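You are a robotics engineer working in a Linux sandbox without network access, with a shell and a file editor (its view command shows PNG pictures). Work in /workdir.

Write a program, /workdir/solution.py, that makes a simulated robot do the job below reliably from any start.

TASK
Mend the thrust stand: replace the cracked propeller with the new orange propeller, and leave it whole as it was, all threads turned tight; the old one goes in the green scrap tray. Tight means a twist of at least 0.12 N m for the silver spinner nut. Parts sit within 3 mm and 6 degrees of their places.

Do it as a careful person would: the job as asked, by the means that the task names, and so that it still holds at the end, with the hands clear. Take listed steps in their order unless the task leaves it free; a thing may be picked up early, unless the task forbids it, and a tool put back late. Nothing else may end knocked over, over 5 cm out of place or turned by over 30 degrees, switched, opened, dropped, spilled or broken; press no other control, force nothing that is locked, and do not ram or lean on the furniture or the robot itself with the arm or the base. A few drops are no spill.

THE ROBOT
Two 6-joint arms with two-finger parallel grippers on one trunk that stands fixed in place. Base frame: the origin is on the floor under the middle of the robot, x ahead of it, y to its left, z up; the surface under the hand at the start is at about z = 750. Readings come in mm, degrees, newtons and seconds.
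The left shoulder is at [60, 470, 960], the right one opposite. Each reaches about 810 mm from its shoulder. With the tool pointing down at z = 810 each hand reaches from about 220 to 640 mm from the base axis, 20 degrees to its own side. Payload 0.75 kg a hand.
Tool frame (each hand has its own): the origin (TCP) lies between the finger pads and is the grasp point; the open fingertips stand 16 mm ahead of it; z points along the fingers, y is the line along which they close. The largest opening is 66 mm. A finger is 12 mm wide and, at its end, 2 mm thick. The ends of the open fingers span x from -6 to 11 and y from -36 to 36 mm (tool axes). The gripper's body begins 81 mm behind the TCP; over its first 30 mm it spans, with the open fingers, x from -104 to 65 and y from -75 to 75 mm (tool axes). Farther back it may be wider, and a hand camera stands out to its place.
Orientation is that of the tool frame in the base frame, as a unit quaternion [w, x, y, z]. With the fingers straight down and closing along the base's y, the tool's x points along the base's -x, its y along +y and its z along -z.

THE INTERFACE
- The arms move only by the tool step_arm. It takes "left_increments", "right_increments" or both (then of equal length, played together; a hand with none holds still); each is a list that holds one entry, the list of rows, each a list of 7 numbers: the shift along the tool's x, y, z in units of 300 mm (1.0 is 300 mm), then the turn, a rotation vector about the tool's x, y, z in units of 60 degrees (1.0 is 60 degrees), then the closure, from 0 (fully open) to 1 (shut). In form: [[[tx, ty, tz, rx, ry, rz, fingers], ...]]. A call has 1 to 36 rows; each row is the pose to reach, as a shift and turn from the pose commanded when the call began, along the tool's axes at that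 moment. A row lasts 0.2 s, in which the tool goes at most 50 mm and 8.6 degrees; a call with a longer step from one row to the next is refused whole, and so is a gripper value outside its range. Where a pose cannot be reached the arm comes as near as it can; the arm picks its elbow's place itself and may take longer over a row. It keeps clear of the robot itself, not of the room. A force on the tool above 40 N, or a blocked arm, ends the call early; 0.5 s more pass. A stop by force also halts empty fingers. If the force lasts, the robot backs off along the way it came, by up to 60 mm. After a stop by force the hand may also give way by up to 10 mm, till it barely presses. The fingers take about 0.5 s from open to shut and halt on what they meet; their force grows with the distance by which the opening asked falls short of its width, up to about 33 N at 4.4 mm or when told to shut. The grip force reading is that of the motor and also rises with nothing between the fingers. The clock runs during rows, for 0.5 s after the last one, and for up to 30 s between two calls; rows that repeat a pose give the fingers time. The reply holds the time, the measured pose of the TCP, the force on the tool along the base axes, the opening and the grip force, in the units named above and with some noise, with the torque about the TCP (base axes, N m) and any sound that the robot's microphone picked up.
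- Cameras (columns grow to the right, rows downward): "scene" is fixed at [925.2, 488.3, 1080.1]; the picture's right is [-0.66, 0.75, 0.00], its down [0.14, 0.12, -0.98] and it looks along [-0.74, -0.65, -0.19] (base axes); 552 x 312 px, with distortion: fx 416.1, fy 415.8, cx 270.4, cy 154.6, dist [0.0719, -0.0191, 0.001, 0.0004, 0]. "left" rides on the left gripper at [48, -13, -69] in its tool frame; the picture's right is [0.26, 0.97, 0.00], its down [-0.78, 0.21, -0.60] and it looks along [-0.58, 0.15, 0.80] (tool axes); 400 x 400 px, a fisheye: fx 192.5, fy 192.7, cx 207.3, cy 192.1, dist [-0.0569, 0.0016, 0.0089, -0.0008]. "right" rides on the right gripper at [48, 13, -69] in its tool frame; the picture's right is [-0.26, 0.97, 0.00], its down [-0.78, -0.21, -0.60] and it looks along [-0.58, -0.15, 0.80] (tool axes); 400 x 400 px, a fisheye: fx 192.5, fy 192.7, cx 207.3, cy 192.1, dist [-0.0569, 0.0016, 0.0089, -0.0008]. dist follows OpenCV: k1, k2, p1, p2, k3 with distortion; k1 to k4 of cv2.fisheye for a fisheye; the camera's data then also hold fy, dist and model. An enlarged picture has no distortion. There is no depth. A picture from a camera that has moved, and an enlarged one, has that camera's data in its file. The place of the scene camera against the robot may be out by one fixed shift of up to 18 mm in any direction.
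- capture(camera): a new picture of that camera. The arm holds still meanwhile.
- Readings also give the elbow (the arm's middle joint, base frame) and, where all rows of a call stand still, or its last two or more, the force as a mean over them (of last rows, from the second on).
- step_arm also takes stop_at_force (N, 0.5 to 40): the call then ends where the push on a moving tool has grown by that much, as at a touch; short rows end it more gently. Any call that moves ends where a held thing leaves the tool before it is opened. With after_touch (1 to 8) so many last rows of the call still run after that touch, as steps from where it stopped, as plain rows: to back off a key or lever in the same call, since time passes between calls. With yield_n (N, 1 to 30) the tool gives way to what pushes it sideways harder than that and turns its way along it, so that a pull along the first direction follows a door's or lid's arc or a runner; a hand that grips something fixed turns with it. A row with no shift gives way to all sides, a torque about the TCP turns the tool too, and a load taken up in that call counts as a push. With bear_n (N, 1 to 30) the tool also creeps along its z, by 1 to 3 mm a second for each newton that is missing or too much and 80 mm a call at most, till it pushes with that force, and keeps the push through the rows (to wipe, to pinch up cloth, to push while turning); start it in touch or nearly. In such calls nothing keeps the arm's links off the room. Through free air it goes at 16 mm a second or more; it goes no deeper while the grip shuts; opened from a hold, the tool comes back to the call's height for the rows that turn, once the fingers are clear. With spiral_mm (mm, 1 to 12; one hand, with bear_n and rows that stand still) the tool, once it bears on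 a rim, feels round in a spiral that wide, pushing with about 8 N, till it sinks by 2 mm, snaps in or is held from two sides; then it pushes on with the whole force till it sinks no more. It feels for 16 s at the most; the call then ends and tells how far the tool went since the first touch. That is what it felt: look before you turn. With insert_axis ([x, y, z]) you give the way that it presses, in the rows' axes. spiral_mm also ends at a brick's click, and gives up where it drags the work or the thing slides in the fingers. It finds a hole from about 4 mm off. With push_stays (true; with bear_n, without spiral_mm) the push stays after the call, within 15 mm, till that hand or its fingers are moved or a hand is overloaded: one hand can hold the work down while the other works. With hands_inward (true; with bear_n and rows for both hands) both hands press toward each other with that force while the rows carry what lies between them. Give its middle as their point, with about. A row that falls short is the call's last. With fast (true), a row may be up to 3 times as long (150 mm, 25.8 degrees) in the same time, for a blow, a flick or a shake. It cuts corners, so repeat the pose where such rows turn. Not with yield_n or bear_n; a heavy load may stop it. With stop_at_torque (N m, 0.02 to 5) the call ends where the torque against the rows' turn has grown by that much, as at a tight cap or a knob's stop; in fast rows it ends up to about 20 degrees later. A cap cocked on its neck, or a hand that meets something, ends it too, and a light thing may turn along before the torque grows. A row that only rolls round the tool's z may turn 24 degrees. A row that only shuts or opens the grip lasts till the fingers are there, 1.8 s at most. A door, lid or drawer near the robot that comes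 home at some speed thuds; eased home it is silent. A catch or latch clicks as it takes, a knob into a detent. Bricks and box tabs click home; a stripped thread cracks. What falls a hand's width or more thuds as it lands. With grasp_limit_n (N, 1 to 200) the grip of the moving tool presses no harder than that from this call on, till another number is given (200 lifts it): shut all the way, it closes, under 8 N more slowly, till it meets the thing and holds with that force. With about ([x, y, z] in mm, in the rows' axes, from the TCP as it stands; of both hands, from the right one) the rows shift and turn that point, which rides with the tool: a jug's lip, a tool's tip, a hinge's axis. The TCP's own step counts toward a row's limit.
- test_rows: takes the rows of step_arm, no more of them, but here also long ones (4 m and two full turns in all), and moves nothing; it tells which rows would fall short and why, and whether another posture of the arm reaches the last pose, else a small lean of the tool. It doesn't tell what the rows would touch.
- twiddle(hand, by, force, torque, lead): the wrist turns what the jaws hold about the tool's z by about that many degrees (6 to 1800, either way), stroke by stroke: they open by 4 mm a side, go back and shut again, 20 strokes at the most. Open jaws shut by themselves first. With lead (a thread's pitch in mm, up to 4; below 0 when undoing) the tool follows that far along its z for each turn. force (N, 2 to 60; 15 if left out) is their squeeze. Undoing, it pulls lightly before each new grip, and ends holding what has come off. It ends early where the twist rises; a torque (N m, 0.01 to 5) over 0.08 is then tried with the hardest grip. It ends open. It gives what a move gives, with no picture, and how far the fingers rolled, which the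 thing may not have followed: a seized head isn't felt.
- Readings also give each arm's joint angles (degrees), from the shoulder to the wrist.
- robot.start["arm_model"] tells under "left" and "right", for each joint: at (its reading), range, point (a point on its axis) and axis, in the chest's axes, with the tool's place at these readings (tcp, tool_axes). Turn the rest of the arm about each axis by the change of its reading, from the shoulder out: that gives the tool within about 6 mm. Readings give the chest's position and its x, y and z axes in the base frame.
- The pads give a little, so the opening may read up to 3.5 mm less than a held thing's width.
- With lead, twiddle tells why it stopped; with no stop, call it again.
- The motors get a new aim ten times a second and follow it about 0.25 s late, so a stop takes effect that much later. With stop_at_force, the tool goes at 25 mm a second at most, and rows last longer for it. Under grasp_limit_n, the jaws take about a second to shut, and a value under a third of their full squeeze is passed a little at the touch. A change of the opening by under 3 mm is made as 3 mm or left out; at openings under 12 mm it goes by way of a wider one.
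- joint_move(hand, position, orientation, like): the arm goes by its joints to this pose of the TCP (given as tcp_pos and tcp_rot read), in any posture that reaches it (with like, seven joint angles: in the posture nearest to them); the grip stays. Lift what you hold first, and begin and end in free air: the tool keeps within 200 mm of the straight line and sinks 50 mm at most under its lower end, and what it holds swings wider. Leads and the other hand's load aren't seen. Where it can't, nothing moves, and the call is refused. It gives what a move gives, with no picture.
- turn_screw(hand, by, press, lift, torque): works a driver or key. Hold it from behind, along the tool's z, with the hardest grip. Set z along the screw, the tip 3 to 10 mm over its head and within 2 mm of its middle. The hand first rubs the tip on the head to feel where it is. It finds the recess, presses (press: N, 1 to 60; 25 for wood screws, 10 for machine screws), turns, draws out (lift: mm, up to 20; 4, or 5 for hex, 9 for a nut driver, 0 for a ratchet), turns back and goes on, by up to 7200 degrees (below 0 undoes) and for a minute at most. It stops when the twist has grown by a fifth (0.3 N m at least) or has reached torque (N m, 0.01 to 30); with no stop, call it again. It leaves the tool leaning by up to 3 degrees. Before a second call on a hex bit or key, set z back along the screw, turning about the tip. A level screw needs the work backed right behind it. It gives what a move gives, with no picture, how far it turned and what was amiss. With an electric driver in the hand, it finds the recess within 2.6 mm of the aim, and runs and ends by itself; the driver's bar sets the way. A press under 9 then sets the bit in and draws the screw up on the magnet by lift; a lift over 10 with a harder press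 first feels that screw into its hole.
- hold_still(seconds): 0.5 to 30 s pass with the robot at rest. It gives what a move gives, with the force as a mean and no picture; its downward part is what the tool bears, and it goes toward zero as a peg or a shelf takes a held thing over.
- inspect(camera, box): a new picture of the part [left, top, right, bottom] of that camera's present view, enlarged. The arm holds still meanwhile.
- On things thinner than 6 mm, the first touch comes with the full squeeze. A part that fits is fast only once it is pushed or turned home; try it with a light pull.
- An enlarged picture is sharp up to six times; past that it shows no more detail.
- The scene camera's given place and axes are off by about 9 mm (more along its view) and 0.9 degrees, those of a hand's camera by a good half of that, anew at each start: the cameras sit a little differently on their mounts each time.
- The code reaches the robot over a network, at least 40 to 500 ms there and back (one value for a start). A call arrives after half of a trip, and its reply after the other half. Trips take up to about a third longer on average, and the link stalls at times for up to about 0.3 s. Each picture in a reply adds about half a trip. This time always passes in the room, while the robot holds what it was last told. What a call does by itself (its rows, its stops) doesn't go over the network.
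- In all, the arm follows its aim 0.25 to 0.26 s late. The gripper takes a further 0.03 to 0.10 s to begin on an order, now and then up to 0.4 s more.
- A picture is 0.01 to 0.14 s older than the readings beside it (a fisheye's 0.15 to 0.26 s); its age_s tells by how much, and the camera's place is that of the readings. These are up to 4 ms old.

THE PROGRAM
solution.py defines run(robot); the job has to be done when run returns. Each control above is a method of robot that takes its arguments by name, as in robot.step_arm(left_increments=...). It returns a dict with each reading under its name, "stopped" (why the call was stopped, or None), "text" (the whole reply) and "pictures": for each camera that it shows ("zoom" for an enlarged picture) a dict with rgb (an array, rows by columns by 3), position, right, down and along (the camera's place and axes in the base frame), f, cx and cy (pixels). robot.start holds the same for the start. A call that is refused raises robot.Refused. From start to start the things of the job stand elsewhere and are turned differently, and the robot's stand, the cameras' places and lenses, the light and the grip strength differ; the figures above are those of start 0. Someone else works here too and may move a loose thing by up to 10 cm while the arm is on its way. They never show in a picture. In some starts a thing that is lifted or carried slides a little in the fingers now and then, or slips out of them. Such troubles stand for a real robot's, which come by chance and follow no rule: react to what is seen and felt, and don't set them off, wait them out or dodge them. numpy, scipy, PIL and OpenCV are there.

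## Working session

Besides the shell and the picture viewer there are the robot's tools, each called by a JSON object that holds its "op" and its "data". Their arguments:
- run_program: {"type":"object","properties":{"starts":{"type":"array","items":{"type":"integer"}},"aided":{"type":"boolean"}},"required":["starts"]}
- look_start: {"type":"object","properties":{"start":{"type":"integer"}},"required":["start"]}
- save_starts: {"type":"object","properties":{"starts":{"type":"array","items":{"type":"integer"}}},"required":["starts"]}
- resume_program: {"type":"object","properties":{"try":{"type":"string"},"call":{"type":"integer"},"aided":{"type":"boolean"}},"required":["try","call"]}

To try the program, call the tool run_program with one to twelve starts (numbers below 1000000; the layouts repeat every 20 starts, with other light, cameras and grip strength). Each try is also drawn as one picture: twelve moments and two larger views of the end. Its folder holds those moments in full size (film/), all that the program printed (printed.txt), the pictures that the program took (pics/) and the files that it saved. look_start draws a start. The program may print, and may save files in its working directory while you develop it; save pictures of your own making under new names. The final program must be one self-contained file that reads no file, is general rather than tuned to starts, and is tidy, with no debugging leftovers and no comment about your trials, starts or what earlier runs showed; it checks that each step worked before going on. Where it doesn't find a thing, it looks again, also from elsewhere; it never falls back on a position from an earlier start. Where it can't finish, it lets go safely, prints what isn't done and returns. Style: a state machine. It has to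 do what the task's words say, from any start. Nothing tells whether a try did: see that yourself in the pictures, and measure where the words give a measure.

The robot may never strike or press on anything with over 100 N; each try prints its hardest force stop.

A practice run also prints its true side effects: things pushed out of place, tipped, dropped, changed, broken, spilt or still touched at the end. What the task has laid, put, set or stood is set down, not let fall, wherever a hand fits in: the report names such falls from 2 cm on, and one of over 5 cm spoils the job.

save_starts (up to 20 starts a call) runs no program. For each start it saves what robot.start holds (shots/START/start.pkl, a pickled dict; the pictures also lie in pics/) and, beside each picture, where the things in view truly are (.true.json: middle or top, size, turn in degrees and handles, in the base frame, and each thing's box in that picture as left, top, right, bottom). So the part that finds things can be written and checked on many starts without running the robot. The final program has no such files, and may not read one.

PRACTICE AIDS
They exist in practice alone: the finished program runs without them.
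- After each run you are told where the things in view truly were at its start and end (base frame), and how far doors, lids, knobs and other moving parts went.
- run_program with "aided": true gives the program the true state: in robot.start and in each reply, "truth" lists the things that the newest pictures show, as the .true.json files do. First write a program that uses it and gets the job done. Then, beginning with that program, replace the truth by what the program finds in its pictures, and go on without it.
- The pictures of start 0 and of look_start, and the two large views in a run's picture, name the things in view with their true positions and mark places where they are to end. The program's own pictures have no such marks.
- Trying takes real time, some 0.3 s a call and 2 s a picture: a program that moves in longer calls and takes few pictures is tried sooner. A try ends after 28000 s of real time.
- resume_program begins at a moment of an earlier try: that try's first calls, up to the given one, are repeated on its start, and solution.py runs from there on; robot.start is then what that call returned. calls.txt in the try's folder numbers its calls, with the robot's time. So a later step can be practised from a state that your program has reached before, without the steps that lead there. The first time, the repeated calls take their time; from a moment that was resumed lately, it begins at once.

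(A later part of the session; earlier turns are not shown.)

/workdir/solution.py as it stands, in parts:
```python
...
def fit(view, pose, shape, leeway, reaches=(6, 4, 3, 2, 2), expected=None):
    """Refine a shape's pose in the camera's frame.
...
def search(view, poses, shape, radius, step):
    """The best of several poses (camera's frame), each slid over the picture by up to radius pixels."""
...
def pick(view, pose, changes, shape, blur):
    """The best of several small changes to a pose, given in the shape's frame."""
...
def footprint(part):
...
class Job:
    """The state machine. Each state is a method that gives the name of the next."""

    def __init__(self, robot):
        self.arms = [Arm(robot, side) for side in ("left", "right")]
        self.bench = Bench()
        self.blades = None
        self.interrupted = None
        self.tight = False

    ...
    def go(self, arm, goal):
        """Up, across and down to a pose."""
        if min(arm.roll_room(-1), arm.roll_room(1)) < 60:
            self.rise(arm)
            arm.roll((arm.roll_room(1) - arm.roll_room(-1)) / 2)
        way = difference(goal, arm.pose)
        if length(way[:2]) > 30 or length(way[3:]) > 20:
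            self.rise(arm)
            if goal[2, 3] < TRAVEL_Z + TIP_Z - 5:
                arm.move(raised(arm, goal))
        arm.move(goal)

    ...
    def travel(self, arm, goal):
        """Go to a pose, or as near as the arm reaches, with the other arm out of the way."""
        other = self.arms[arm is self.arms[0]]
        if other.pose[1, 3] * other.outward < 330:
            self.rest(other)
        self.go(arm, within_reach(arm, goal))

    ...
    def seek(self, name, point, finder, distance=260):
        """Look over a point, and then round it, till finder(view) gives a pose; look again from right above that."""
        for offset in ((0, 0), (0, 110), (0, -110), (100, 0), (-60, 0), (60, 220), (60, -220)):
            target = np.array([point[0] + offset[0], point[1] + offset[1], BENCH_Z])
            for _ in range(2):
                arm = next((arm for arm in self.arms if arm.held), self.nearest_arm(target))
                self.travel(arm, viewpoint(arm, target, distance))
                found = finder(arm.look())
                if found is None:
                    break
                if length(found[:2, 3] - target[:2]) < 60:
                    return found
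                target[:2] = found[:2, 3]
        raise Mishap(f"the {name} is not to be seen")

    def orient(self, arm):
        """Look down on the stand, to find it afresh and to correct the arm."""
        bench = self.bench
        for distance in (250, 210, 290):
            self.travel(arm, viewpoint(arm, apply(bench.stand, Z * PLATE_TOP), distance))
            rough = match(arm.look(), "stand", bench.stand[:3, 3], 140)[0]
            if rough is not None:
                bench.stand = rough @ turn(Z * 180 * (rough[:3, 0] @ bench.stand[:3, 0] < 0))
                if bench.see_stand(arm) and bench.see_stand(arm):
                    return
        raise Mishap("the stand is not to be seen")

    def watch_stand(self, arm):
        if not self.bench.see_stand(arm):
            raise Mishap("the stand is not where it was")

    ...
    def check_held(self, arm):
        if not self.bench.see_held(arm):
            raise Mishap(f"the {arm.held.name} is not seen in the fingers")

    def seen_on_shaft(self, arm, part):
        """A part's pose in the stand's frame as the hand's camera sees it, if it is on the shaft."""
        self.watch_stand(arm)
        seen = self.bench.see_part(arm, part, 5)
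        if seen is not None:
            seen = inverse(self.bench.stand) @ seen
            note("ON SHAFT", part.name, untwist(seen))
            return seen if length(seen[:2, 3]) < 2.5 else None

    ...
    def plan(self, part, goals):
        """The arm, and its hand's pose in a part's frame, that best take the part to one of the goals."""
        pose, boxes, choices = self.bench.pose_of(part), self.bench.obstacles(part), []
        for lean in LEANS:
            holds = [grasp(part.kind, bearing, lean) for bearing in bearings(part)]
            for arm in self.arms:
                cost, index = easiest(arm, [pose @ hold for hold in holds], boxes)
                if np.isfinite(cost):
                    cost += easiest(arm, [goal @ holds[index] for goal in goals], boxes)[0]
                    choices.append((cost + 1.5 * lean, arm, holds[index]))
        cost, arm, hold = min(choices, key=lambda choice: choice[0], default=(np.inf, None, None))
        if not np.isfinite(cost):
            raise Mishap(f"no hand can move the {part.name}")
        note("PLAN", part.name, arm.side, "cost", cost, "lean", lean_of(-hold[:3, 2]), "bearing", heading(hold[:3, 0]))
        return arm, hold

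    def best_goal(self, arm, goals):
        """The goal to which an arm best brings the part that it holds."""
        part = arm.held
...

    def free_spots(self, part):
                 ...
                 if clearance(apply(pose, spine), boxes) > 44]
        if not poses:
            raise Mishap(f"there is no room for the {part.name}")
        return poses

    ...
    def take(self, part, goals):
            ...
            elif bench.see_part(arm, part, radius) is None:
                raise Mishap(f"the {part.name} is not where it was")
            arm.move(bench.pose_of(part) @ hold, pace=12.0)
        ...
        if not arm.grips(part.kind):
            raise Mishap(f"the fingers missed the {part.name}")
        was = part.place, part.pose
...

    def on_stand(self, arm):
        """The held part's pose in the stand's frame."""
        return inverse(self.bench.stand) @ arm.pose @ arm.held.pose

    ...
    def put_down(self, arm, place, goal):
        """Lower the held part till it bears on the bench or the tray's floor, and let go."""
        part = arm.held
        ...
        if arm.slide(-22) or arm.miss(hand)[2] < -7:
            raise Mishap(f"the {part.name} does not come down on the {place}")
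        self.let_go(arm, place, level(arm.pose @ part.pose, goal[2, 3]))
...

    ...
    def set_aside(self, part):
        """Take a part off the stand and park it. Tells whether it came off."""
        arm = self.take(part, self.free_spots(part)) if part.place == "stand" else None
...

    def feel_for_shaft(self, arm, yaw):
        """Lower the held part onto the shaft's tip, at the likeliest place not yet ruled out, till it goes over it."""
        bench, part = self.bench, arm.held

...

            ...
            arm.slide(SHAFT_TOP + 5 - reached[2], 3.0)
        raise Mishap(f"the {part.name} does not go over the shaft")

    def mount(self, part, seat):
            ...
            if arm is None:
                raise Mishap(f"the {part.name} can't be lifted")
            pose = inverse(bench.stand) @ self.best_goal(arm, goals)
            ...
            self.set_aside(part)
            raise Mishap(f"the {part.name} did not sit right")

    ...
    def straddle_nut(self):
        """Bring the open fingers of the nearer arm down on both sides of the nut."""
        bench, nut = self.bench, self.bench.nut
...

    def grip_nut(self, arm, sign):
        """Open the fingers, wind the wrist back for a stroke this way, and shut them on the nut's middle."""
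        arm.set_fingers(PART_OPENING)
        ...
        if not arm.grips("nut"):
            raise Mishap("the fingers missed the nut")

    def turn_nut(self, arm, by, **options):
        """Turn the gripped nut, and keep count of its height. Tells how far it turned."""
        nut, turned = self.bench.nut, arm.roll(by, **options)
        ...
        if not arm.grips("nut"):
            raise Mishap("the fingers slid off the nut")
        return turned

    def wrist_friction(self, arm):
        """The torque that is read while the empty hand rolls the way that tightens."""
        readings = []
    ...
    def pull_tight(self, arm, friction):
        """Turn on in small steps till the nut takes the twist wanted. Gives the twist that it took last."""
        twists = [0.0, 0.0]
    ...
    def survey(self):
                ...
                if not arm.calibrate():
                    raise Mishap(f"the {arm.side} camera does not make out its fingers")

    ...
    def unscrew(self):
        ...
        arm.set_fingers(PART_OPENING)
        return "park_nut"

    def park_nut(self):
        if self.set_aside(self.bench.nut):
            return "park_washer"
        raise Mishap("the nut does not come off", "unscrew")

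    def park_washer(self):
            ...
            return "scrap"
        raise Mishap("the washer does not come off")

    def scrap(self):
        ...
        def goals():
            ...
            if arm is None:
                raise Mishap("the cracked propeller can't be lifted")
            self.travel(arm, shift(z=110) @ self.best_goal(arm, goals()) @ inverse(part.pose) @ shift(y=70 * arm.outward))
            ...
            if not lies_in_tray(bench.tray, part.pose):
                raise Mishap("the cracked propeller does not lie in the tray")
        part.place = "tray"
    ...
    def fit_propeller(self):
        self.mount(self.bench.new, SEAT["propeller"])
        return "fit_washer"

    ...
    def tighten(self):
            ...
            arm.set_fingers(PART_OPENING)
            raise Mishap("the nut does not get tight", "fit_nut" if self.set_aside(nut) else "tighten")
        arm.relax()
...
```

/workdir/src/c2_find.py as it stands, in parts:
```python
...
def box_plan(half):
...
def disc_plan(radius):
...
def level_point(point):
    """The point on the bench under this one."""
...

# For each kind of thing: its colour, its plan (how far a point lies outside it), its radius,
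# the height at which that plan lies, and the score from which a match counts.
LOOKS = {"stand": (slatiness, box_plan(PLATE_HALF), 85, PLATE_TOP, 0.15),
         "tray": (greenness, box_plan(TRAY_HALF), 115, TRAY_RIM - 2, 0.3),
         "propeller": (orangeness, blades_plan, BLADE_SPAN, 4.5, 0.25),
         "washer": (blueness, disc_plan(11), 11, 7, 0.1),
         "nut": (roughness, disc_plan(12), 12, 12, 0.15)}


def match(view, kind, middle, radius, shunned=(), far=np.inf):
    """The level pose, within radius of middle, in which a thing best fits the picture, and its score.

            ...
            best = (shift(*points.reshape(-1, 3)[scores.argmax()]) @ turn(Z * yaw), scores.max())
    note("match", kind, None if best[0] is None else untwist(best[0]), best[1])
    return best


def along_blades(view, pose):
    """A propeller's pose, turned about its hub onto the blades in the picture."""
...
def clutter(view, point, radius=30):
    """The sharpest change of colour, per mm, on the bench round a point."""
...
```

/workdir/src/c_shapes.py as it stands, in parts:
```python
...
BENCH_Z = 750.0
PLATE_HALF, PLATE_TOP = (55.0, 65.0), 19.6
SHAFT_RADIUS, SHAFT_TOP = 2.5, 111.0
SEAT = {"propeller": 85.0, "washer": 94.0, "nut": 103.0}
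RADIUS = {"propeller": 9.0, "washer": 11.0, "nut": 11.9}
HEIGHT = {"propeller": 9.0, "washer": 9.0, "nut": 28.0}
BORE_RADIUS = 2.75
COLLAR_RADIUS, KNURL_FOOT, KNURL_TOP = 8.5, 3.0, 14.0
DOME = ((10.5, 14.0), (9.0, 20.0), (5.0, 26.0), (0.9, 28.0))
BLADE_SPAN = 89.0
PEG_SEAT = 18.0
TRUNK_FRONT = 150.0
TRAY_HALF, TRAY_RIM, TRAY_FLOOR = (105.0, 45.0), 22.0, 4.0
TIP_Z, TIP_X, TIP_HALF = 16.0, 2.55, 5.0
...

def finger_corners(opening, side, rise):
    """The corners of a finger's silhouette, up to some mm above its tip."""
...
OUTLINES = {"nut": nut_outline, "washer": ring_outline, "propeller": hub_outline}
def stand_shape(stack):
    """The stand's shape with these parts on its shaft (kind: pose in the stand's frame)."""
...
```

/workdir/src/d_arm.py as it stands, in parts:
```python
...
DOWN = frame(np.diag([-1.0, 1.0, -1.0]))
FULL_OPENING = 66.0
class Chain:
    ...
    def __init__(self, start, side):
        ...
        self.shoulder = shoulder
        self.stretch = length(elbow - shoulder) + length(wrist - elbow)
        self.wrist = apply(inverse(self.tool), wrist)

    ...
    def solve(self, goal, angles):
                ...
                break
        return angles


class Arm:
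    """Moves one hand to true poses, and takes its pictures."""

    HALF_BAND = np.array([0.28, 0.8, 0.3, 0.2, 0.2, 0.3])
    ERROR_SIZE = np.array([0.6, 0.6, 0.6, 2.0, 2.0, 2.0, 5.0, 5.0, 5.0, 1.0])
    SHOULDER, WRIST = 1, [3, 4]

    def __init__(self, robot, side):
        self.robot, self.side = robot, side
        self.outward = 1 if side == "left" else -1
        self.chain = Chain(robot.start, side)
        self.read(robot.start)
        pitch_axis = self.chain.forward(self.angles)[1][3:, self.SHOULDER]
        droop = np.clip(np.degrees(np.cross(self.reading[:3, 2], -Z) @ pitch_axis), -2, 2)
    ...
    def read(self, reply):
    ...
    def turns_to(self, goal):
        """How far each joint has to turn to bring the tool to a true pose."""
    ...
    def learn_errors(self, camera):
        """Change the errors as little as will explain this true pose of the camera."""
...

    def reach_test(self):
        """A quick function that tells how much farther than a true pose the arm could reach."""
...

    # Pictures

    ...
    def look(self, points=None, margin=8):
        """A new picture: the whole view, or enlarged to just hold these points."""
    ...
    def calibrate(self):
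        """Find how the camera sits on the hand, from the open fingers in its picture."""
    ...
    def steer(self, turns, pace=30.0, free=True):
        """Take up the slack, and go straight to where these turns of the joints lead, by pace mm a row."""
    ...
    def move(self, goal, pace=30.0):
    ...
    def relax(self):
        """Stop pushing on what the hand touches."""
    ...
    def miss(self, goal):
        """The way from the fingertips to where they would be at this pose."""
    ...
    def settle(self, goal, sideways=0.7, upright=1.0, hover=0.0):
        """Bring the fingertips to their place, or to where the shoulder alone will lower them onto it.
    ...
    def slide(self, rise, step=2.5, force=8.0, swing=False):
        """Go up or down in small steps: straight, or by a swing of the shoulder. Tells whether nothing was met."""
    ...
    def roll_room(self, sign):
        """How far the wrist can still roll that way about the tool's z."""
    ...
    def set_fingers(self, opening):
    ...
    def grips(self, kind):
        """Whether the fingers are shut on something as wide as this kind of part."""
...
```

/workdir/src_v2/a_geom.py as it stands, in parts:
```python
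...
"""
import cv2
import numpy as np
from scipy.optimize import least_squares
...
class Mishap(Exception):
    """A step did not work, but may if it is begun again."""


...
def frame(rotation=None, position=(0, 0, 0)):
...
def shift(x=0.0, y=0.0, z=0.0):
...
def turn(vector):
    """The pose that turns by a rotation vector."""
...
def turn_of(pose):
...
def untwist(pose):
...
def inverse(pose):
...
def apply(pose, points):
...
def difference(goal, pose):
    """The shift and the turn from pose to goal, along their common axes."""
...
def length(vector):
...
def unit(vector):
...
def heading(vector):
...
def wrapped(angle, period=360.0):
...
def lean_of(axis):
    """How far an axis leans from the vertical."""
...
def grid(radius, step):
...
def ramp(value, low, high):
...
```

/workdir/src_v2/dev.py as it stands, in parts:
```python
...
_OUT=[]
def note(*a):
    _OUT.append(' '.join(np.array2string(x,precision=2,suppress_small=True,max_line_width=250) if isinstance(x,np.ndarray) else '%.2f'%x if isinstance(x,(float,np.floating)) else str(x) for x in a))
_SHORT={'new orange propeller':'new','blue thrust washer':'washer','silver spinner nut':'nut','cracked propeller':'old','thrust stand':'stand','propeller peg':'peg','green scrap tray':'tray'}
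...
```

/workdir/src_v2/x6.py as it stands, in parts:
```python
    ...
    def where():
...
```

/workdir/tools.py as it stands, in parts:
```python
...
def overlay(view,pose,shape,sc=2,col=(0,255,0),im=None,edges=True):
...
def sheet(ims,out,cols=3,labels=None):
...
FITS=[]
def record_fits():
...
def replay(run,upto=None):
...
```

View /workdir/runs/021_start0/film.png

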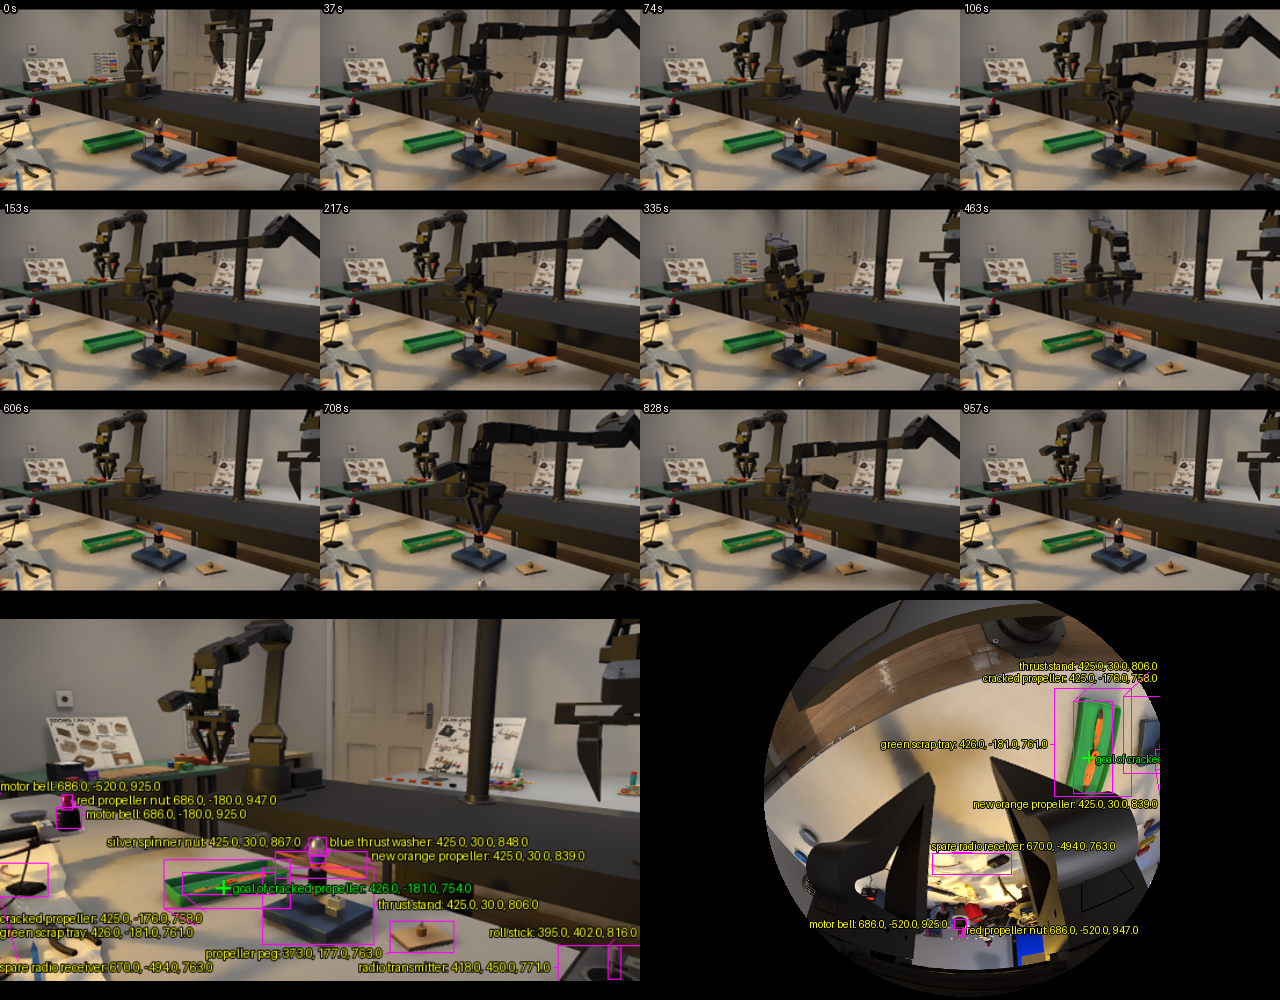

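```bash
cd /workdir && sed -n '/===== scrap/,/===== fit_propeller/p' runs/021_start0/notes.txt | grep -v "    #\|settle" | cut -c1-170 | tail -42; sed -n '/===== fit_nut/,/TAKEN/p' runs/021_start0/notes.txt | grep -v "settle\|slide" | cut -c1-170 | head -70; grep "clutter" runs/021_*/notes.txt
```

```text
  slide 12.00 5.40 [0.12 0.2 ] [ 5.   6.4 -6.1]
    T#216 old:(425, 29, 847, -90, 0)
  slide 15.00 7.50 [0.22 0.21] [ 5.5  8.5 -6.5]
    T#217 old:(425, 29, 851, -90, 0)
  slide 18.00 10.90 [0.13 0.11] [ 3.7  5.8 -6.4]
    T#218 old:(425, 29, 854, -90, 0)
  slide 21.00 14.30 [ 0.14 -0.09] [ 3.5  4.  -6. ]
    T#219 old:(425, 29, 857, -90, 0)
  slide 24.00 17.20 [0.37 0.13] [ 4.1  4.9 -5.5]
    T#220 old:(425, 29, 862, -90, 0)
  slide 27.00 21.70 [ 0.18 -0.07] [ 2.5  2.5 -6.1]
    T#221 old:(424, 29, 866, -90, 0)
  slide 30.00 25.69 [0.54 0.48] [ 0.6  0.1 -3.5]
    T#222 old:(424, 29, 869, -90, 1)
  slide 33.00 29.17 [0.85 0.83] [ 1.   1.4 -3.4]
    T#223 old:(423, 27, 897, -90, 1)
    T#224 old:(411, -238, 910, 165, 2)
    T#225 old:(407, -242, 865, 165, 1)
match tray [ 425.29 -175.55  750.      0.      0.    -12.  ] 0.88
    T#227 old:(403, -244, 900, 165, 0)
    T#228 old:(424, -179, 902, 165, 1)
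    T#229 old:(426, -173, 872, 165, 1)
    T#230 old:(426, -174, 795, 165, 1)
fit_part cracked propeller hand 0.94 49 [ 0.04 -0.01 -0.1  -0.   -0.29 -0.  ]
held [ 4.16  0.01 16.17] slid [-0.92  0.47  1.91 -0.   -0.29 -0.17]
    T#233 old:(424, -174, 768, 167, 0)
    T#234 old:(424, -174, 766, 167, 0)
  slide 2.50 2.60 [-0.01  0.01] [-0.5 -0.6  2.8]
    T#235 old:(424, -174, 763, 167, 0)
  slide 5.00 5.40 [0.22 0.25] [-1.  -1.1  2. ]
    T#236 old:(425, -173, 761, 167, 1)
  slide 7.50 7.59 [-0.47 -0.49] [1.1 0.3 2.7]
    T#237 old:(424, -174, 760, 167, 1)
  slide 10.00 8.29 [-0.47 -0.25] [-1.6 -2.1  5.2]
    T#238 old:(426, -173, 760, 167, 1) tray:(428, -175, 761, -104, 0)
  slide 12.50 8.37 [-1.59 -1.31] [-1.  -1.3  8.8]
    T#239 old:(426, -173, 760, 166, 1)
    T#240 old:(425, -176, 758, 167, 0) tray:(426, -181, 761, -104, 0)
fit_part cracked propeller tray 0.94 80 [-0.88 -2.97  0.45 -0.04  0.2  -0.  ]
match tray [ 425.29 -178.55  750.      0.      0.    -12.  ] 0.66
IN TRAY [-0.29  2.09  4.    0.    0.    0.29]
===== fit_propeller
===== fit_nut
    #389 capture left
match nut [477.07  99.99 750.     0.     0.   -90.  ] 0.65
    #393 capture left
match nut [554.07 135.99 750.     0.     0.   -90.  ] 0.59
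    #397 capture left
match nut [466.07 103.99 750.     0.     0.   -90.  ] 0.55
    #401 capture left
match nut [554.07 133.99 750.     0.     0.   -90.  ] 0.55
    #405 capture left
match nut [562.07 143.99 750.     0.     0.   -90.  ] 0.64
    #409 capture left
match nut [478.07 102.99 750.     0.     0.   -90.  ] 0.58
    #413 capture left
match nut [554.07 154.99 750.     0.     0.   -90.  ] 0.58
    #417 capture left
match nut [476.07 101.99 750.     0.     0.   -90.  ] 0.67
    #421 capture left
match nut [476.07  93.99 750.     0.     0.   -90.  ] 0.60
PLAN spinner nut left cost 122.75 lean 25.00 bearing 150.00
    #426 inspect left
fit_part spinner nut bench 0.27 39 [ 10.61  -3.02 -14.62   0.1   -0.03   0.  ]
MISHAP fit_nut the spinner nut is not where it was
===== recover
    #431 capture left
match stand [426.37  30.81 750.     0.     0.    -6.  ] 0.68
    #432 inspect left
see_stand left False 0.95 226 tilt [0.25 0.21] z 750.10 moved [ 2.72 -1.92  0.23]
    #433 inspect left
see_stand left False 0.93 223 tilt [0. 0.] z 750.02 moved [0.07 0.07 0.01]
    #436 capture right
match stand [423.16  31.96 750.     0.     0.     3.  ] 0.62
    #437 inspect right
see_stand right False 0.86 207 tilt [0.17 0.45] z 748.68 moved [ 2.12 -0.11 -0.06]
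    #438 inspect right
see_stand right False 0.85 204 tilt [0.01 0.02] z 749.99 moved [ 0.02 -0.07 -0.  ]
===== fit_nut
    #442 capture left
match nut [405.07 100.99 750.     0.     0.   -90.  ] 0.60
    #446 capture left
match nut [389.07 175.99 750.     0.     0.   -90.  ] 0.61
    #450 capture left
match nut [470.07  91.99 750.     0.     0.   -90.  ] 0.61
    #454 capture left
match nut [408.07  98.99 750.     0.     0.   -90.  ] 0.62
    #459 capture right
match nut [405.07  96.99 750.     0.     0.   -90.  ] 0.51
    #464 capture left
match nut [389.07 175.99 750.     0.     0.   -90.  ] 0.66
    #468 capture left
match nut [552.07 142.99 750.     0.     0.   -90.  ] 0.58
PLAN spinner nut left cost 42.45 lean 5.00 bearing -135.00
    #473 inspect left
fit_part spinner nut bench 0.46 64 [-0.87 -4.21 -1.73 -0.02 -0.33  0.  ]
MISHAP fit_nut the spinner nut is not where it was
===== recover
    #478 capture left
match stand [428.3   28.78 750.     0.     0.    -6.  ] 0.67
    #479 inspect left
see_stand left False 0.95 236 tilt [-0.   -0.02] z 749.78 moved [ 0.6  -0.47  0.31]
    #480 inspect left
see_stand left False 0.94 233 tilt [0.02 0.  ] z 749.84 moved [-0.15  0.05 -0.01]
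    #483 capture right
match stand [425.75  31.36 750.     0.     0.     3.  ] 0.61
    #484 inspect right
see_stand right False 0.80 193 tilt [ 0.06 -0.07] z 750.19 moved [-0.49  0.32 -0.03]
    #485 inspect right
see_stand right False 0.82 197 tilt [-0.   -0.02] z 750.29 moved [-0.09 -0.09 -0.05]
===== fit_nut
    #489 capture left
runs/021_start0/notes.txt:clutter 0.04 [116.9  113.95   0.  ]
runs/021_start0/notes.txt:clutter 0.12 [-114.28  -89.25    0.  ]
runs/021_start2/notes.txt:clutter 0.04 [129.65 125.37   0.  ]
runs/021_start2/notes.txt:clutter 0.07 [134.98 -93.17   0.  ]
```

```bash
cd /workdir && cat > an24.py <<'E'
from tools import *
import sys
record_fits()
r=replay(sys.argv[1]); want=[int(a) for a in sys.argv[2:]]
ims=[];lab=[]
for view,pose,shape,res,i,scr in FITS:
    if i in want:
        view.screens=scr
        ims+= [cv2.resize(view.rgb.astype(np.uint8),None,fx=1,fy=1),overlay(view,res[0],shape,1)]; lab+=[i,'%.2f %d'%res[1:]]
sheet(ims,'tmp/o.png',4,lab); print(S._OUT[-1][:100])
E
time python3 an24.py 021_start0 426 473; sed -n '/#489/,/TAKEN/p' runs/021_start0/notes.txt | grep -v "settle\|slide" | cut -c1-170 | head -30; grep "T#.* nut" runs/021_start0/notes.txt | awk -F'#' '{print $2}' | awk '$1>140 && $1<500' | cut -c1-100 | tail -3
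```

```text
fit_nut: the spinner nut is not where it was
fit_nut: the spinner nut is not where it was
===== clear
    #489 capture left
match nut [477.07  99.99 750.     0.     0.   -90.  ] 0.60
    #493 capture left
match nut [555.07 134.99 750.     0.     0.   -90.  ] 0.60
    #497 capture left
match nut [535.07 132.99 750.     0.     0.   -90.  ] 0.55
    #501 capture left
match nut [549.07 138.99 750.     0.     0.   -90.  ] 0.61
PLAN spinner nut left cost 43.90 lean 5.00 bearing -150.00
    #506 inspect left
fit_part spinner nut bench 0.78 107 [-3.27 -2.2   2.65 -0.02  0.09 -0.  ]
    #508 inspect left
fit_part spinner nut bench 0.72 102 [-0.28 -0.53 -0.42  0.25 -0.16  0.  ]
    T#517 nut:(542, 142, 764, 105, 2)
    #518 inspect left
fit_part spinner nut hand 0.89 85 [ 0.39  0.74  0.5  -1.1  -0.39  0.  ]
held [ 0.6   0.01 19.5 ] slid [ 0.39  0.74  0.5  -1.1  -0.39  0.  ]
TAKEN spinner nut 
147 nut:(541, 143, 764, 110, 0)
148 nut:(541, 143, 765, 110, 0)
149 nut:(541, 143, 764, 110, 0)
real	0m20.820s
user	0m20.377s
sys	0m0.927s
```

View /workdir/tmp/o.png

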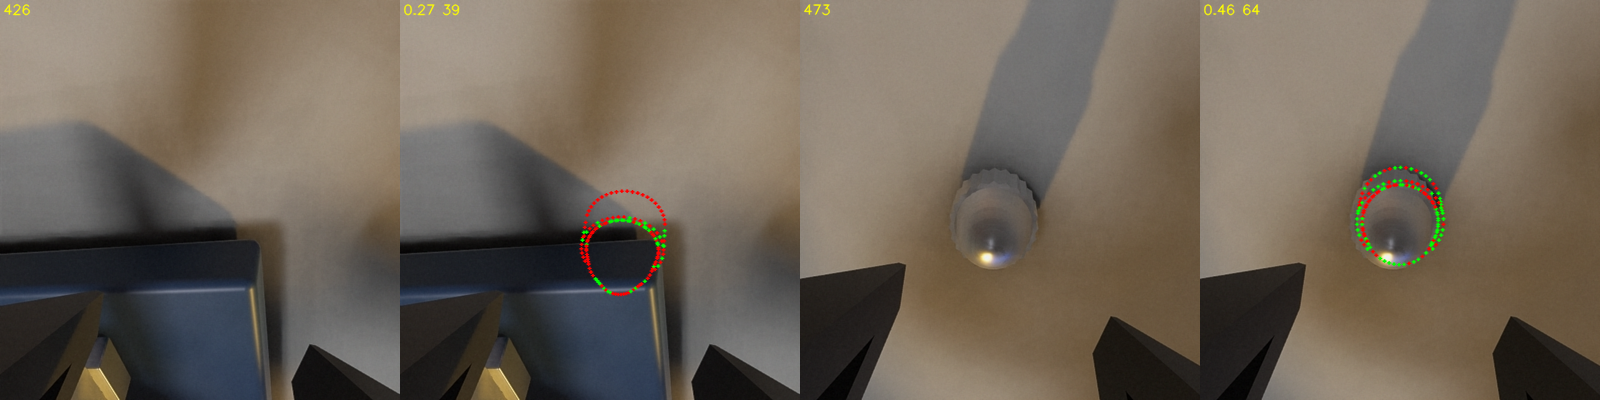

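```bash
cd /workdir && cp -r src src_v3 && cat > src/e_bench.py <<'E'


# ---------------------------------------------------------------- what is where

ALL_ROUND = range(0, 360, 15)


class Part:
    """A part, its place (stand, peg, bench, tray or hand) and its pose.

    On the stand and in a hand the pose is in their frame, elsewhere in the base frame.
    """

    def __init__(self, name, kind, place, pose):
        self.name, self.kind, self.place, self.pose = name, kind, place, pose
        self.footprint = (BLADE_SPAN, 11) if kind == "propeller" else (12, 12)
        self.yaws = (0, 180) if kind == "propeller" else ALL_ROUND

    def turned_all_ways(self, pose):
        return [pose @ turn(Z * yaw) for yaw in self.yaws]


def is_lying(pose):
    return lean_of(pose[:3, 2]) > 45


def lying(kind):
    """The pose of a round part that lies on its side, with its top toward x."""
    return shift(z=RADIUS[kind]) @ turn(Y * 90) @ shift(z=-WAIST[kind])


def level(pose, z):
    """The pose at this height that has the same place and heading, and just stands or just lies."""
    place = shift(pose[0, 3], pose[1, 3], z)
    if is_lying(pose):
        return place @ turn(Z * heading(pose[:3, 2])) @ turn(Y * 90)
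    return place @ turn(Z * heading(pose[:3, 0]))


def lies_in_tray(tray, propeller):
    tips = apply(inverse(tray) @ propeller, [-BLADE_SPAN * X, BLADE_SPAN * X])
    return (np.abs(tips[:, :2]) < np.add(TRAY_HALF, (2, -4))).all() and tips[:, 2].max() < TRAY_FLOOR + 10


def box_corners(pose, half, top):
    return apply(pose, [(x * half[0], y * half[1], z) for x in (-1, 1) for y in (-1, 1) for z in (0, top)])


def surroundings(kind, pose, radius):
    """The corners of the space that a part takes up if it is up to radius from this pose."""
    corners = box_corners(pose, (10, 10), HEIGHT[kind])
    return np.vstack([corners + (x, y, 0) for x in (-radius, radius) for y in (-radius, radius)])


def distances(pose):
    """A pose in the camera's frame, and the same somewhat nearer and farther."""
    return [shift(*pose[:3, 3] * share) @ pose for share in (-0.08, -0.04, 0, 0.04, 0.08)]


def fit_part(view, kind, poses, radius, tilt=0.5):
    """The best fit of a part within radius of one of these poses, and the share of its edges that show."""
    shape, expected = OUTLINES[kind], [inverse(view.pose) @ pose for pose in poses]
    pixels = radius * view.focal[0] / length(expected[0][:3, 3])
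    rough = search(view, [near for pose in expected for near in distances(pose)], shape,
                   max(pixels, 8), max(pixels / 20, 2))
    leeway = (10, 10, 10, 10 if is_lying(poses[0]) else tilt, tilt, 0.01)
    fits = [fit(view, shift(*step) @ rough, shape, leeway, (5, 3, 3)) for step in grid(1.5, 1.5)]
    pose, share, count = max(fits, key=lambda result: result[2])
    note("fit_part", kind, len(poses), share, count, untwist(inverse(expected[0]) @ pose), keep=(view, kind, poses, radius, tilt))
    return (view.pose @ pose, share) if share > 0.5 and count > 25 else (None, 0.0)


class Bench:
    """Keeps track of the things by the hand cameras."""

    def __init__(self):
        self.stand = self.tray = self.peg = None
        self.nut = Part("spinner nut", "nut", "stand", seated("nut"))
        self.washer = Part("thrust washer", "washer", "stand", seated("washer"))
        self.old = Part("cracked propeller", "propeller", "stand", None)
        self.new = Part("new propeller", "propeller", "peg", None)
        self.parts = (self.nut, self.washer, self.old, self.new)
        self.far = np.inf
        self.cluttered = []

    def pose_of(self, part):
        return self.stand @ part.pose if part.place == "stand" else part.pose

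    def obstacles(self, but):
        """The things that a hand has to keep clear of, as boxes (pose, half sizes, height)."""
        boxes = [(self.stand, PLATE_HALF, PLATE_TOP), (self.stand, (20, 50), 82), (self.stand, (12, 12), 135),
                 (self.peg, (35, 25), PEG_SEAT - 3), (shift(z=BENCH_Z), (TRUNK_FRONT, 900), 150),
                 (shift(self.far + 335, 0, BENCH_Z), (300, 900), 210)]
        for side in (-1, 1):
            boxes += [(self.tray @ shift(x=side * TRAY_HALF[0]), (3, TRAY_HALF[1]), TRAY_RIM),
                      (self.tray @ shift(y=side * TRAY_HALF[1]), (TRAY_HALF[0], 3), TRAY_RIM)]
        boxes += [(self.pose_of(part), part.footprint, HEIGHT[part.kind]) for part in self.parts
                  if part is not but and part.place != "hand"]
        return boxes + [(shift(*point), (15, 15), 30) for point in self.cluttered]

    def see_stand(self, arm):
        """Fit the stand to a picture. Its tilt and height correct the arm; the rest places the stand."""
        shape = stand_shape({part.kind: part.pose for part in self.parts if part.place == "stand"})
        points = np.vstack([box_corners(self.stand, PLATE_HALF, PLATE_TOP), apply(self.stand, [Z * 130])])
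        for roughly in (False, True) if arm.oriented else (True,):
            view = arm.look(points, 25 if roughly else 8)
            expected = inverse(view.pose) @ self.stand
            if roughly:
                poses = [pose @ turn(Z * yaw) for pose in distances(expected) for yaw in (-6, -3, 0, 3, 6)]
                pose = search(view, poses, plate_outline, 60, 3)
                pose = fit(view, pose, plate_outline, (10, 10, 10, 5, 5, 5), (8, 6, 4, 3))[0]
                tilts = [shift(z=PLATE_TOP) @ turn((*tilt, 0)) @ shift(z=-PLATE_TOP) for tilt in grid(4, 0.4)]
                pose = pick(view, pose, tilts, shape, 1.5)
                pose, share, count = fit(view, pose, shape, (10, 10, 10, 5, 5, 5), (4, 3, 2, 2))
            else:
                pose = search(view, [expected @ turn(Z * yaw) for yaw in (-3, 0, 3)], shape, 24, 2)
                pose, share, count = fit(view, pose, shape, (10, 10, 3, 1, 1, 5), (6, 4, 3, 2, 2))
            seen = view.pose @ pose
            stand = level(seen @ shift(z=SHAFT_TOP), BENCH_Z)
            note("see_stand", arm.side, roughly, share, count, "tilt", turn_of(seen)[:2], "z", seen[2, 3], "moved", difference(stand, self.stand)[[0, 1, 5]])
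            if share > 0.6 and count > 50 and lean_of(seen[:3, 2]) < (3 if arm.oriented else 10):
                arm.learn_errors(stand @ inverse(pose))
                self.stand, arm.oriented = stand, True
                return True
        return False

    def identify(self, arm, part, spot):
        """A part's pose if it stands, or lies on its side, near a level pose."""
        view = arm.look(surroundings(part.kind, spot, 22), 2)
        fits = [fit_part(view, part.kind, [spot], 20)]
        if part.kind != "propeller":
            fits.append(fit_part(view, part.kind, [pose @ lying(part.kind) for pose in part.turned_all_ways(spot)], 20))
        seen = max(fits, key=lambda result: result[1])[0]
        if seen is None:
            return None
        eye, z = view.pose[:3, 3], spot[2, 3] + RADIUS[part.kind] * is_lying(seen)
        if abs(seen[2, 3] - z) < 14:
            seen[:3, 3] = eye + (seen[:3, 3] - eye) * (z - eye[2]) / (seen[2, 3] - eye[2])
        return level(along_blades(arm.look(), seen) if part.kind == "propeller" else seen, seen[2, 3])

    def see_part(self, arm, part, radius):
        """Fit a part that is near its known place. Off the stand, a small miss in height corrects the arm."""
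        pose = self.pose_of(part)
        view = arm.look(surroundings(part.kind, pose, radius), 2)
        seen = fit_part(view, part.kind, [pose], radius)[0]
        if seen is None:
            return None
        if part.kind == "propeller":
            seen = along_blades(arm.look(), seen)
        if part.place != "stand":
            z = pose[2, 3] if abs(seen[2, 3] - pose[2, 3]) < 9 else seen[2, 3]
            arm.learn_errors(shift(z=z - seen[2, 3]) @ view.pose)
            part.pose = level(seen, z)
        return seen

    def see_held(self, arm):
        """Fit the part in the fingers; it is expected to lean as it did when they shut on it."""
        part = arm.held
        if not arm.grips(part.kind):
            return False
        expected = arm.pose @ frame(arm.gripped[:3, :3], part.pose[:3, 3])
        view = arm.look(surroundings(part.kind, expected, 6), 2)
        view.screens = view.screens[:1]
        seen = fit_part(view, part.kind, [expected], 8, 1.5)[0]
        if seen is None:
            return False
        if part.kind == "propeller":
            whole = arm.look()
            whole.screens = whole.screens[:1]
            seen = along_blades(whole, seen)
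        part.pose = inverse(arm.pose) @ seen
        note("held", part.pose[:3, 3], "slid", untwist(inverse(arm.gripped) @ part.pose))
        return True


# ---------------------------------------------------------------- how to hold a hand
# A hold is the hand's pose in the frame of a part that the ends of its fingers grip.

TRAVEL_Z = BENCH_Z + 166
PART_OPENING = 44.0
LEANS = (0, 5, 10, 15, 20, 25, 30, 35, 40)
TIPPING_LEAN = 37.0
HAND = np.array([corner for side in (-1, 1) for rise in (0, 20, 45, 70)
                 for corner in (finger_corners(PART_OPENING, side, rise)[k] for k in (0, 4))]
                + [(x, y, -81) for x in np.linspace(-104, 65, 7) for y in np.linspace(-75, 75, 7)]
                + [(x, y, -52) for x in (30, 70) for y in (-35, 0, 35)])


def pointing(bearing, lean):
    """Fingers down, with the camera's side of the hand toward a bearing and the hand leaning that way."""
    return turn(Z * (bearing - 180)) @ DOWN @ turn(Y * -lean)


def top_hold(kind, bearing, lean=0):
    """A hold from above. The nut lies on the axis that the wrist rolls about."""
    height, off_axis = (6.0, 0.0) if kind == "nut" else (4.8, TIP_X)
    return shift(z=height + 4 * np.sin(np.radians(lean))) @ pointing(bearing, lean) @ shift(-off_axis, 0, 3 - TIP_Z)


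def side_hold(kind, lean, roll=0):
    """A hold on a part that lies on its side, with the hand leaning toward the part's top."""
    return shift(z=WAIST[kind]) @ pointing(180, 90 - lean) @ turn(Z * roll) @ shift(-TIP_X, 0, 3.5 - TIP_Z)


def resting(kind, hold):
    """How a part is put down from a hold: upright, tipped so that it drops upright, or on its side."""
    lean = lean_of(-hold[:3, 2])
    return np.eye(4) if lean < 45 else turn(Y * (90 - 2 * TIPPING_LEAN)) if lean < 62 else lying(kind)


def clearance(points, boxes):
    """How near sets of points (sets x points x 3) come to any of the boxes."""
    nearest = np.inf
    for pose, half, top in boxes:
        local = apply(inverse(pose), points)
        outside = np.concatenate([np.abs(local[..., :2]) - half, local[..., 2:] - top], -1)
        nearest = np.minimum(nearest, length(np.maximum(outside, 0)).min(-1))
    return nearest


def awkwardness(arm, hands, boxes):
    """What each of several poses of a hand costs, by wrist, reach and room; infinite where it won't do."""
    hands = np.array(hands)
    roll = np.abs(wrapped(heading(hands[:, :3, 0].T) - heading((arm.chain.shoulder - hands[:, :3, 3]).T)))
    reach, bend = arm.spare_reach(shift(z=40) @ hands), arm.chain.wrist_bend(hands)
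    room = clearance(HAND @ hands[:, :3, :3].transpose(0, 2, 1) + hands[:, None, :3, 3], boxes)
    costs = roll / 10 + np.maximum(20 - reach, 0) + 2 * np.maximum(25 - room, 0) + np.maximum(35 - bend, 0)
    return np.where((roll < 100) & (reach > 6) & (room > 2) & (bend > 15) & (bend < 95), costs, np.inf)


def within_reach(arm, pose):
    """The pose, drawn toward the shoulder as far as the arm needs."""
    toward = turn(Z * arm.shoulder_bearing(pose[:3, 3]))[:3, 0]
    poses = np.array([shift(*toward * drawn) @ pose for drawn in range(400)])
    return poses[np.argmax(arm.spare_reach(poses) > 4)]


def viewpoint(arm, point, distance, across=None):
    """The most upright pose in which the hand's camera is that far over a point, clear of the fingers.

    With across, the fingers close along that heading.
    """
    bearing = arm.shoulder_bearing(point)
    roll = 0 if across is None else wrapped(bearing - across - 90, 180)
    from_point = turn(Z * roll) @ shift(*(distance * (0.1 * X - Z) - arm.mount[:3, 3]))
    poses = [shift(*point) @ pointing(bearing, lean) @ from_point for lean in LEANS]
    return within_reach(arm, next((pose for pose in poses if arm.spare_reach(pose) > 10), poses[-1]))


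def raised(arm, pose):
    """The pose, lifted till the fingers pass over all that is on the stand."""
    return within_reach(arm, shift(z=TRAVEL_Z - pose[2, 3]) @ pose)
E
python3 - <<'E'
import re
p='/workdir/src/d_arm.py'; s=open(p).read()
s=s.replace('''        self.stretch = length(elbow - shoulder) + length(wrist - elbow)
''','''        self.upper_arm, self.forearm = length(elbow - shoulder), length(wrist - elbow)
''')
s=s.replace('''                break
        return angles
''','''                break
        return angles

    def wrists(self, poses):
        """The ways from the shoulder to the wrist at poses of the tool."""
        return poses[..., :3, :3] @ self.wrist + poses[..., :3, 3] - self.shoulder

    def wrist_bend(self, poses):
        """The angle between the forearm and the tool at each of several poses."""
        ways = self.wrists(poses)
        spans = length(ways)
        cosine = (spans ** 2 + self.forearm ** 2 - self.upper_arm ** 2) / (2 * spans * self.forearm)
        pitch = np.arcsin(ways[:, 2] / spans) - np.arccos(np.clip(cosine, -1, 1))
        forearms = np.c_[unit(ways[:, :2]) * np.cos(pitch)[:, None], np.sin(pitch)]
        return np.degrees(np.arccos(np.clip((forearms * poses[:, :3, 2]).sum(1), -1, 1)))
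''')
old=s[s.index("    def reach_test(self):"):s.index("    # Pictures")]
s=s.replace(old,'''    def spare_reach(self, goals):
        """How much farther than to these true poses the arm could reach."""
        chain = self.chain
        ways = chain.wrists(goals) - chain.wrists(self.pose) + chain.wrists(self.reading)
        return chain.upper_arm + chain.forearm - length(ways)

    def shoulder_bearing(self, point):
        return heading(self.chain.shoulder - point)

''')
open(p,'w').write(s.rstrip('\n')+'\n')
p='/workdir/src/c_shapes.py'; s=open(p).read()
s=s.replace('''BORE_RADIUS = 2.75
''','''WAIST = {"washer": 4.5, "nut": 8.5}
PITCH, THREAD_LENGTH = 0.8, 5.0
BORE_RADIUS = 2.75
''')
s=s.replace('''def finger_corners(''','''def seated(kind):
    return shift(z=SEAT[kind])


def finger_corners(''',1)
open(p,'w').write(s)
p='/workdir/src/dev.py'; s=open(p).read()
s=s.replace("def note(*a):\n","_KEPT=[]\ndef note(*a,keep=None):\n    if keep is not None: _KEPT.append((len(_OUT),keep,list(keep[0].screens)))\n")
open(p,'w').write(s)
E
cat > src/f_job.py <<'E'


# ---------------------------------------------------------------- moving the parts

SEARCH = ((0, 0), (0, 110), (0, -110), (100, 0), (-70, 0), (60, 220), (60, -220), (-60, 220), (-60, -220))
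TWIST_WANTED, TWIST_ENOUGH = 0.27, 0.16


class Worker:
    """What the two arms can do at the bench. A step that doesn't work raises Mishap."""

    def __init__(self, robot):
        self.arms = [Arm(robot, side) for side in ("left", "right")]
        self.bench = Bench()
        self.blades = None

    # Going about

    def rise(self, arm):
        if arm.pose[2, 3] < TRAVEL_Z - 5:
            arm.move(raised(arm, arm.pose))

    def go(self, arm, goal):
        """Up, across and down to a pose."""
        if min(arm.roll_room(-1), arm.roll_room(1)) < 45:
            self.rise(arm)
            arm.roll((arm.roll_room(1) - arm.roll_room(-1)) / 2)
        way = difference(goal, arm.pose)
        if length(way[:2]) > 30 or length(way[3:]) > 20:
            self.rise(arm)
            if goal[2, 3] < TRAVEL_Z - 5:
                arm.move(raised(arm, goal))
        arm.move(goal)

    def rest(self, arm):
        self.go(arm, shift(300, 380 * arm.outward, TRAVEL_Z + 55) @ DOWN)

    def travel(self, arm, goal):
        """Go to a pose, or as near as the arm reaches, with the other arm out of the way."""
        other = self.other(arm)
        if other.pose[1, 3] * other.outward < 330:
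            self.rest(other)
        self.go(arm, within_reach(arm, goal))

    def other(self, arm):
        return self.arms[arm is self.arms[0]]

    def holder(self):
        return next((arm for arm in self.arms if arm.held), None)

    def nearest_arm(self, point):
        return min(self.arms, key=lambda arm: length(arm.chain.shoulder - point))

    # Looking

    def look_over(self, point, distance=235, across=None):
        """Bring a camera over a point, or near it if that is among the things at the back. Gives the arm."""
        spot = np.array([min(point[0], self.bench.far - 80), np.clip(point[1], -400, 400), BENCH_Z])
        arm = self.holder() or self.nearest_arm(spot)
        self.travel(arm, viewpoint(arm, spot, distance, across))
        return arm

    def seek(self, name, kind, point, radius, confirm=None, shunned=(), **viewing):
        """Look over a point, and then round it, for a thing. What looks like it is looked at again from above.

        confirm(arm, pose) then gives the result, or None if it is something else after all.
        """
        shunned, far, size = list(shunned), self.bench.far, LOOKS[kind].size
        for offset in SEARCH:
            middle = point + (*offset, 0)
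            view = self.look_over(middle, **viewing).look()
            for _ in range(6):
                rough = match(view, kind, middle, radius, shunned, far)
                if rough is None:
                    break
                arm = self.look_over(rough[:3, 3], **viewing)
                found = match(arm.look(), kind, rough[:3, 3], 10 + size / 2, shunned, far)
                if found is not None and confirm:
                    found = confirm(arm, found)
                if found is not None:
                    return found
                shunned.append((rough[:3, 3], 15 + size / 3))
        raise Mishap(f"the {name} is not to be seen")

    def orient(self, arm):
        """Look down on the stand, to find it afresh and to correct the arm."""
        bench = self.bench
        for distance in (250, 210, 290):
            self.travel(arm, viewpoint(arm, apply(bench.stand, Z * PLATE_TOP), distance))
            rough = match(arm.look(), "stand", bench.stand[:3, 3], 140)
            if rough is not None:
                bench.stand = rough @ turn(Z * 180 * (rough[:3, 0] @ bench.stand[:3, 0] < 0))
            if bench.see_stand(arm) and bench.see_stand(arm):
                return
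        raise Mishap("the stand is not to be seen")

    def watch_stand(self, arm):
        if not self.bench.see_stand(arm):
            raise Mishap("the stand is not where it was")

    def find_tray(self):
        """Find the tray afresh. The hand is held across it, so that a propeller in it hides neither end."""
        tray = self.bench.tray
        self.bench.tray = self.seek("tray", "tray", tray[:3, 3], 150, across=heading(tray[:3, 0]))

    def find_part(self, part, radius=130):
        """Find a loose part afresh: where it was, or else round there."""
        bench, floor = self.bench, BENCH_Z + {"peg": PEG_SEAT, "tray": TRAY_FLOOR}.get(part.place, 0)
        spot = shift(*part.pose[:2, 3], floor) @ turn(Z * heading(part.pose[:3, 0]))
        shunned = [(bench.stand[:3, 3], 28)]
        shunned += [(bench.pose_of(other)[:3, 3], 50 if part.kind == other.kind else 15) for other in bench.parts
                    if other is not part and other.pose is not None]
        seen = None
        if all(length(spot[:2, 3] - place[:2]) > distance + 20 for place, distance in shunned):
            seen = bench.identify(self.look_over(spot[:3, 3]), part, spot)
        if seen is None:
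            seen = self.seek(part.name, part.kind, spot[:3, 3], radius,
                             lambda arm, rough: bench.identify(arm, part, rough), shunned)
        part.pose = seen
        note("FOUND", part.name, untwist(seen))
        if part.place == "peg":
            bench.peg = level(seen, BENCH_Z)

    def check_held(self, arm):
        if not self.bench.see_held(arm):
            raise Mishap(f"the {arm.held.name} is not seen in the fingers")

    def on_stand(self, arm):
        """The held part's pose in the stand's frame."""
        return inverse(self.bench.stand) @ arm.pose @ arm.held.pose

    def seen_on_shaft(self, part, arm=None):
        """A part's pose in the stand's frame, if it is seen on the shaft: from where an arm is, or from around."""
        bench = self.bench
        for aside in ([None] if arm else []) + [0, 50, -50]:
            if aside is not None:
                arm = self.nearest_arm(bench.stand[:3, 3])
                arm.set_fingers(PART_OPENING)
                bearing = arm.shoulder_bearing(bench.stand[:3, 3]) + aside
                self.travel(arm, shift(*bench.stand[:2, 3], TRAVEL_Z - 6) @ pointing(bearing, 0))
            self.watch_stand(arm)
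            seen = bench.see_part(arm, part, 5)
            if seen is not None and length(seen[:2, 3] - bench.stand[:2, 3]) < 2.5:
                note("ON SHAFT", part.name, untwist(inverse(bench.stand) @ seen))
                return inverse(bench.stand) @ seen
        return None

    def loosely_seated(self, part):
        """A part's pose on the stand when it has just been put over the shaft."""
        return level(self.blades, SEAT[part.kind] + THREAD_LENGTH * (part.kind == "nut"))

    # Choosing

    def plan(self, part, holds, goals):
        """The arm and the hold that best take a part to one of the goals, if there are any.

        holds is a list of groups of holds; those that come later in it are less welcome.
        """
        pose, boxes, best = self.bench.pose_of(part), self.bench.obstacles(part), (np.inf, None)
        for rank, group in enumerate(holds):
            for arm in self.arms:
                costs = 7.5 * rank + awkwardness(arm, pose @ np.array(group), boxes)
                for index in np.argsort(costs)[:3]:
                    if costs[index] < best[0]:
                        cost = costs[index] + awkwardness(arm, np.array(goals) @ group[index], boxes).min()
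                        best = min(best, (cost, (arm, group[index])), key=lambda choice: choice[0])
        note("PLAN", part.name, best[0], best[1] and (best[1][0].side, round(lean_of(-best[1][1][:3, 2])), round(heading(best[1][1][:3, 0]))))
        return best[1]

    def best_goal(self, arm, goals):
        """The goal to which an arm best brings the part that it holds."""
        part = arm.held
        costs = awkwardness(arm, np.array(goals) @ inverse(part.pose), self.bench.obstacles(part))
        note("GOAL", costs.min())
        return goals[costs.argmin()]

    def free_spots(self, part, hold=np.eye(4)):
        """The poses in which a part can be put on the bench beside the stand, from a hold."""
        boxes, rest = self.bench.obstacles(part), resting(part.kind, hold)
        spots = [self.bench.stand @ shift(x, y) @ turn(Z * 90) for x in (-105, 105, 130) for y in range(-125, 126, 25)]
        spine = np.linspace(-X, X, 9) * part.footprint[0]
        spots = [spot for spot in spots if clearance(spot[None, :3, 3], boxes) > 44
                 and clearance(apply(spot, spine), boxes) > 18]
        poses = [pose @ rest for spot in spots for pose in part.turned_all_ways(spot)]
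        if poses and is_lying(rest):
            hands = np.array(poses) @ side_hold(part.kind, TIPPING_LEAN)
            costs = np.min([awkwardness(arm, hands, boxes) for arm in self.arms], axis=0)
            poses = [pose for pose, cost in zip(poses, costs) if cost < costs.min() + 15]
        if not poses:
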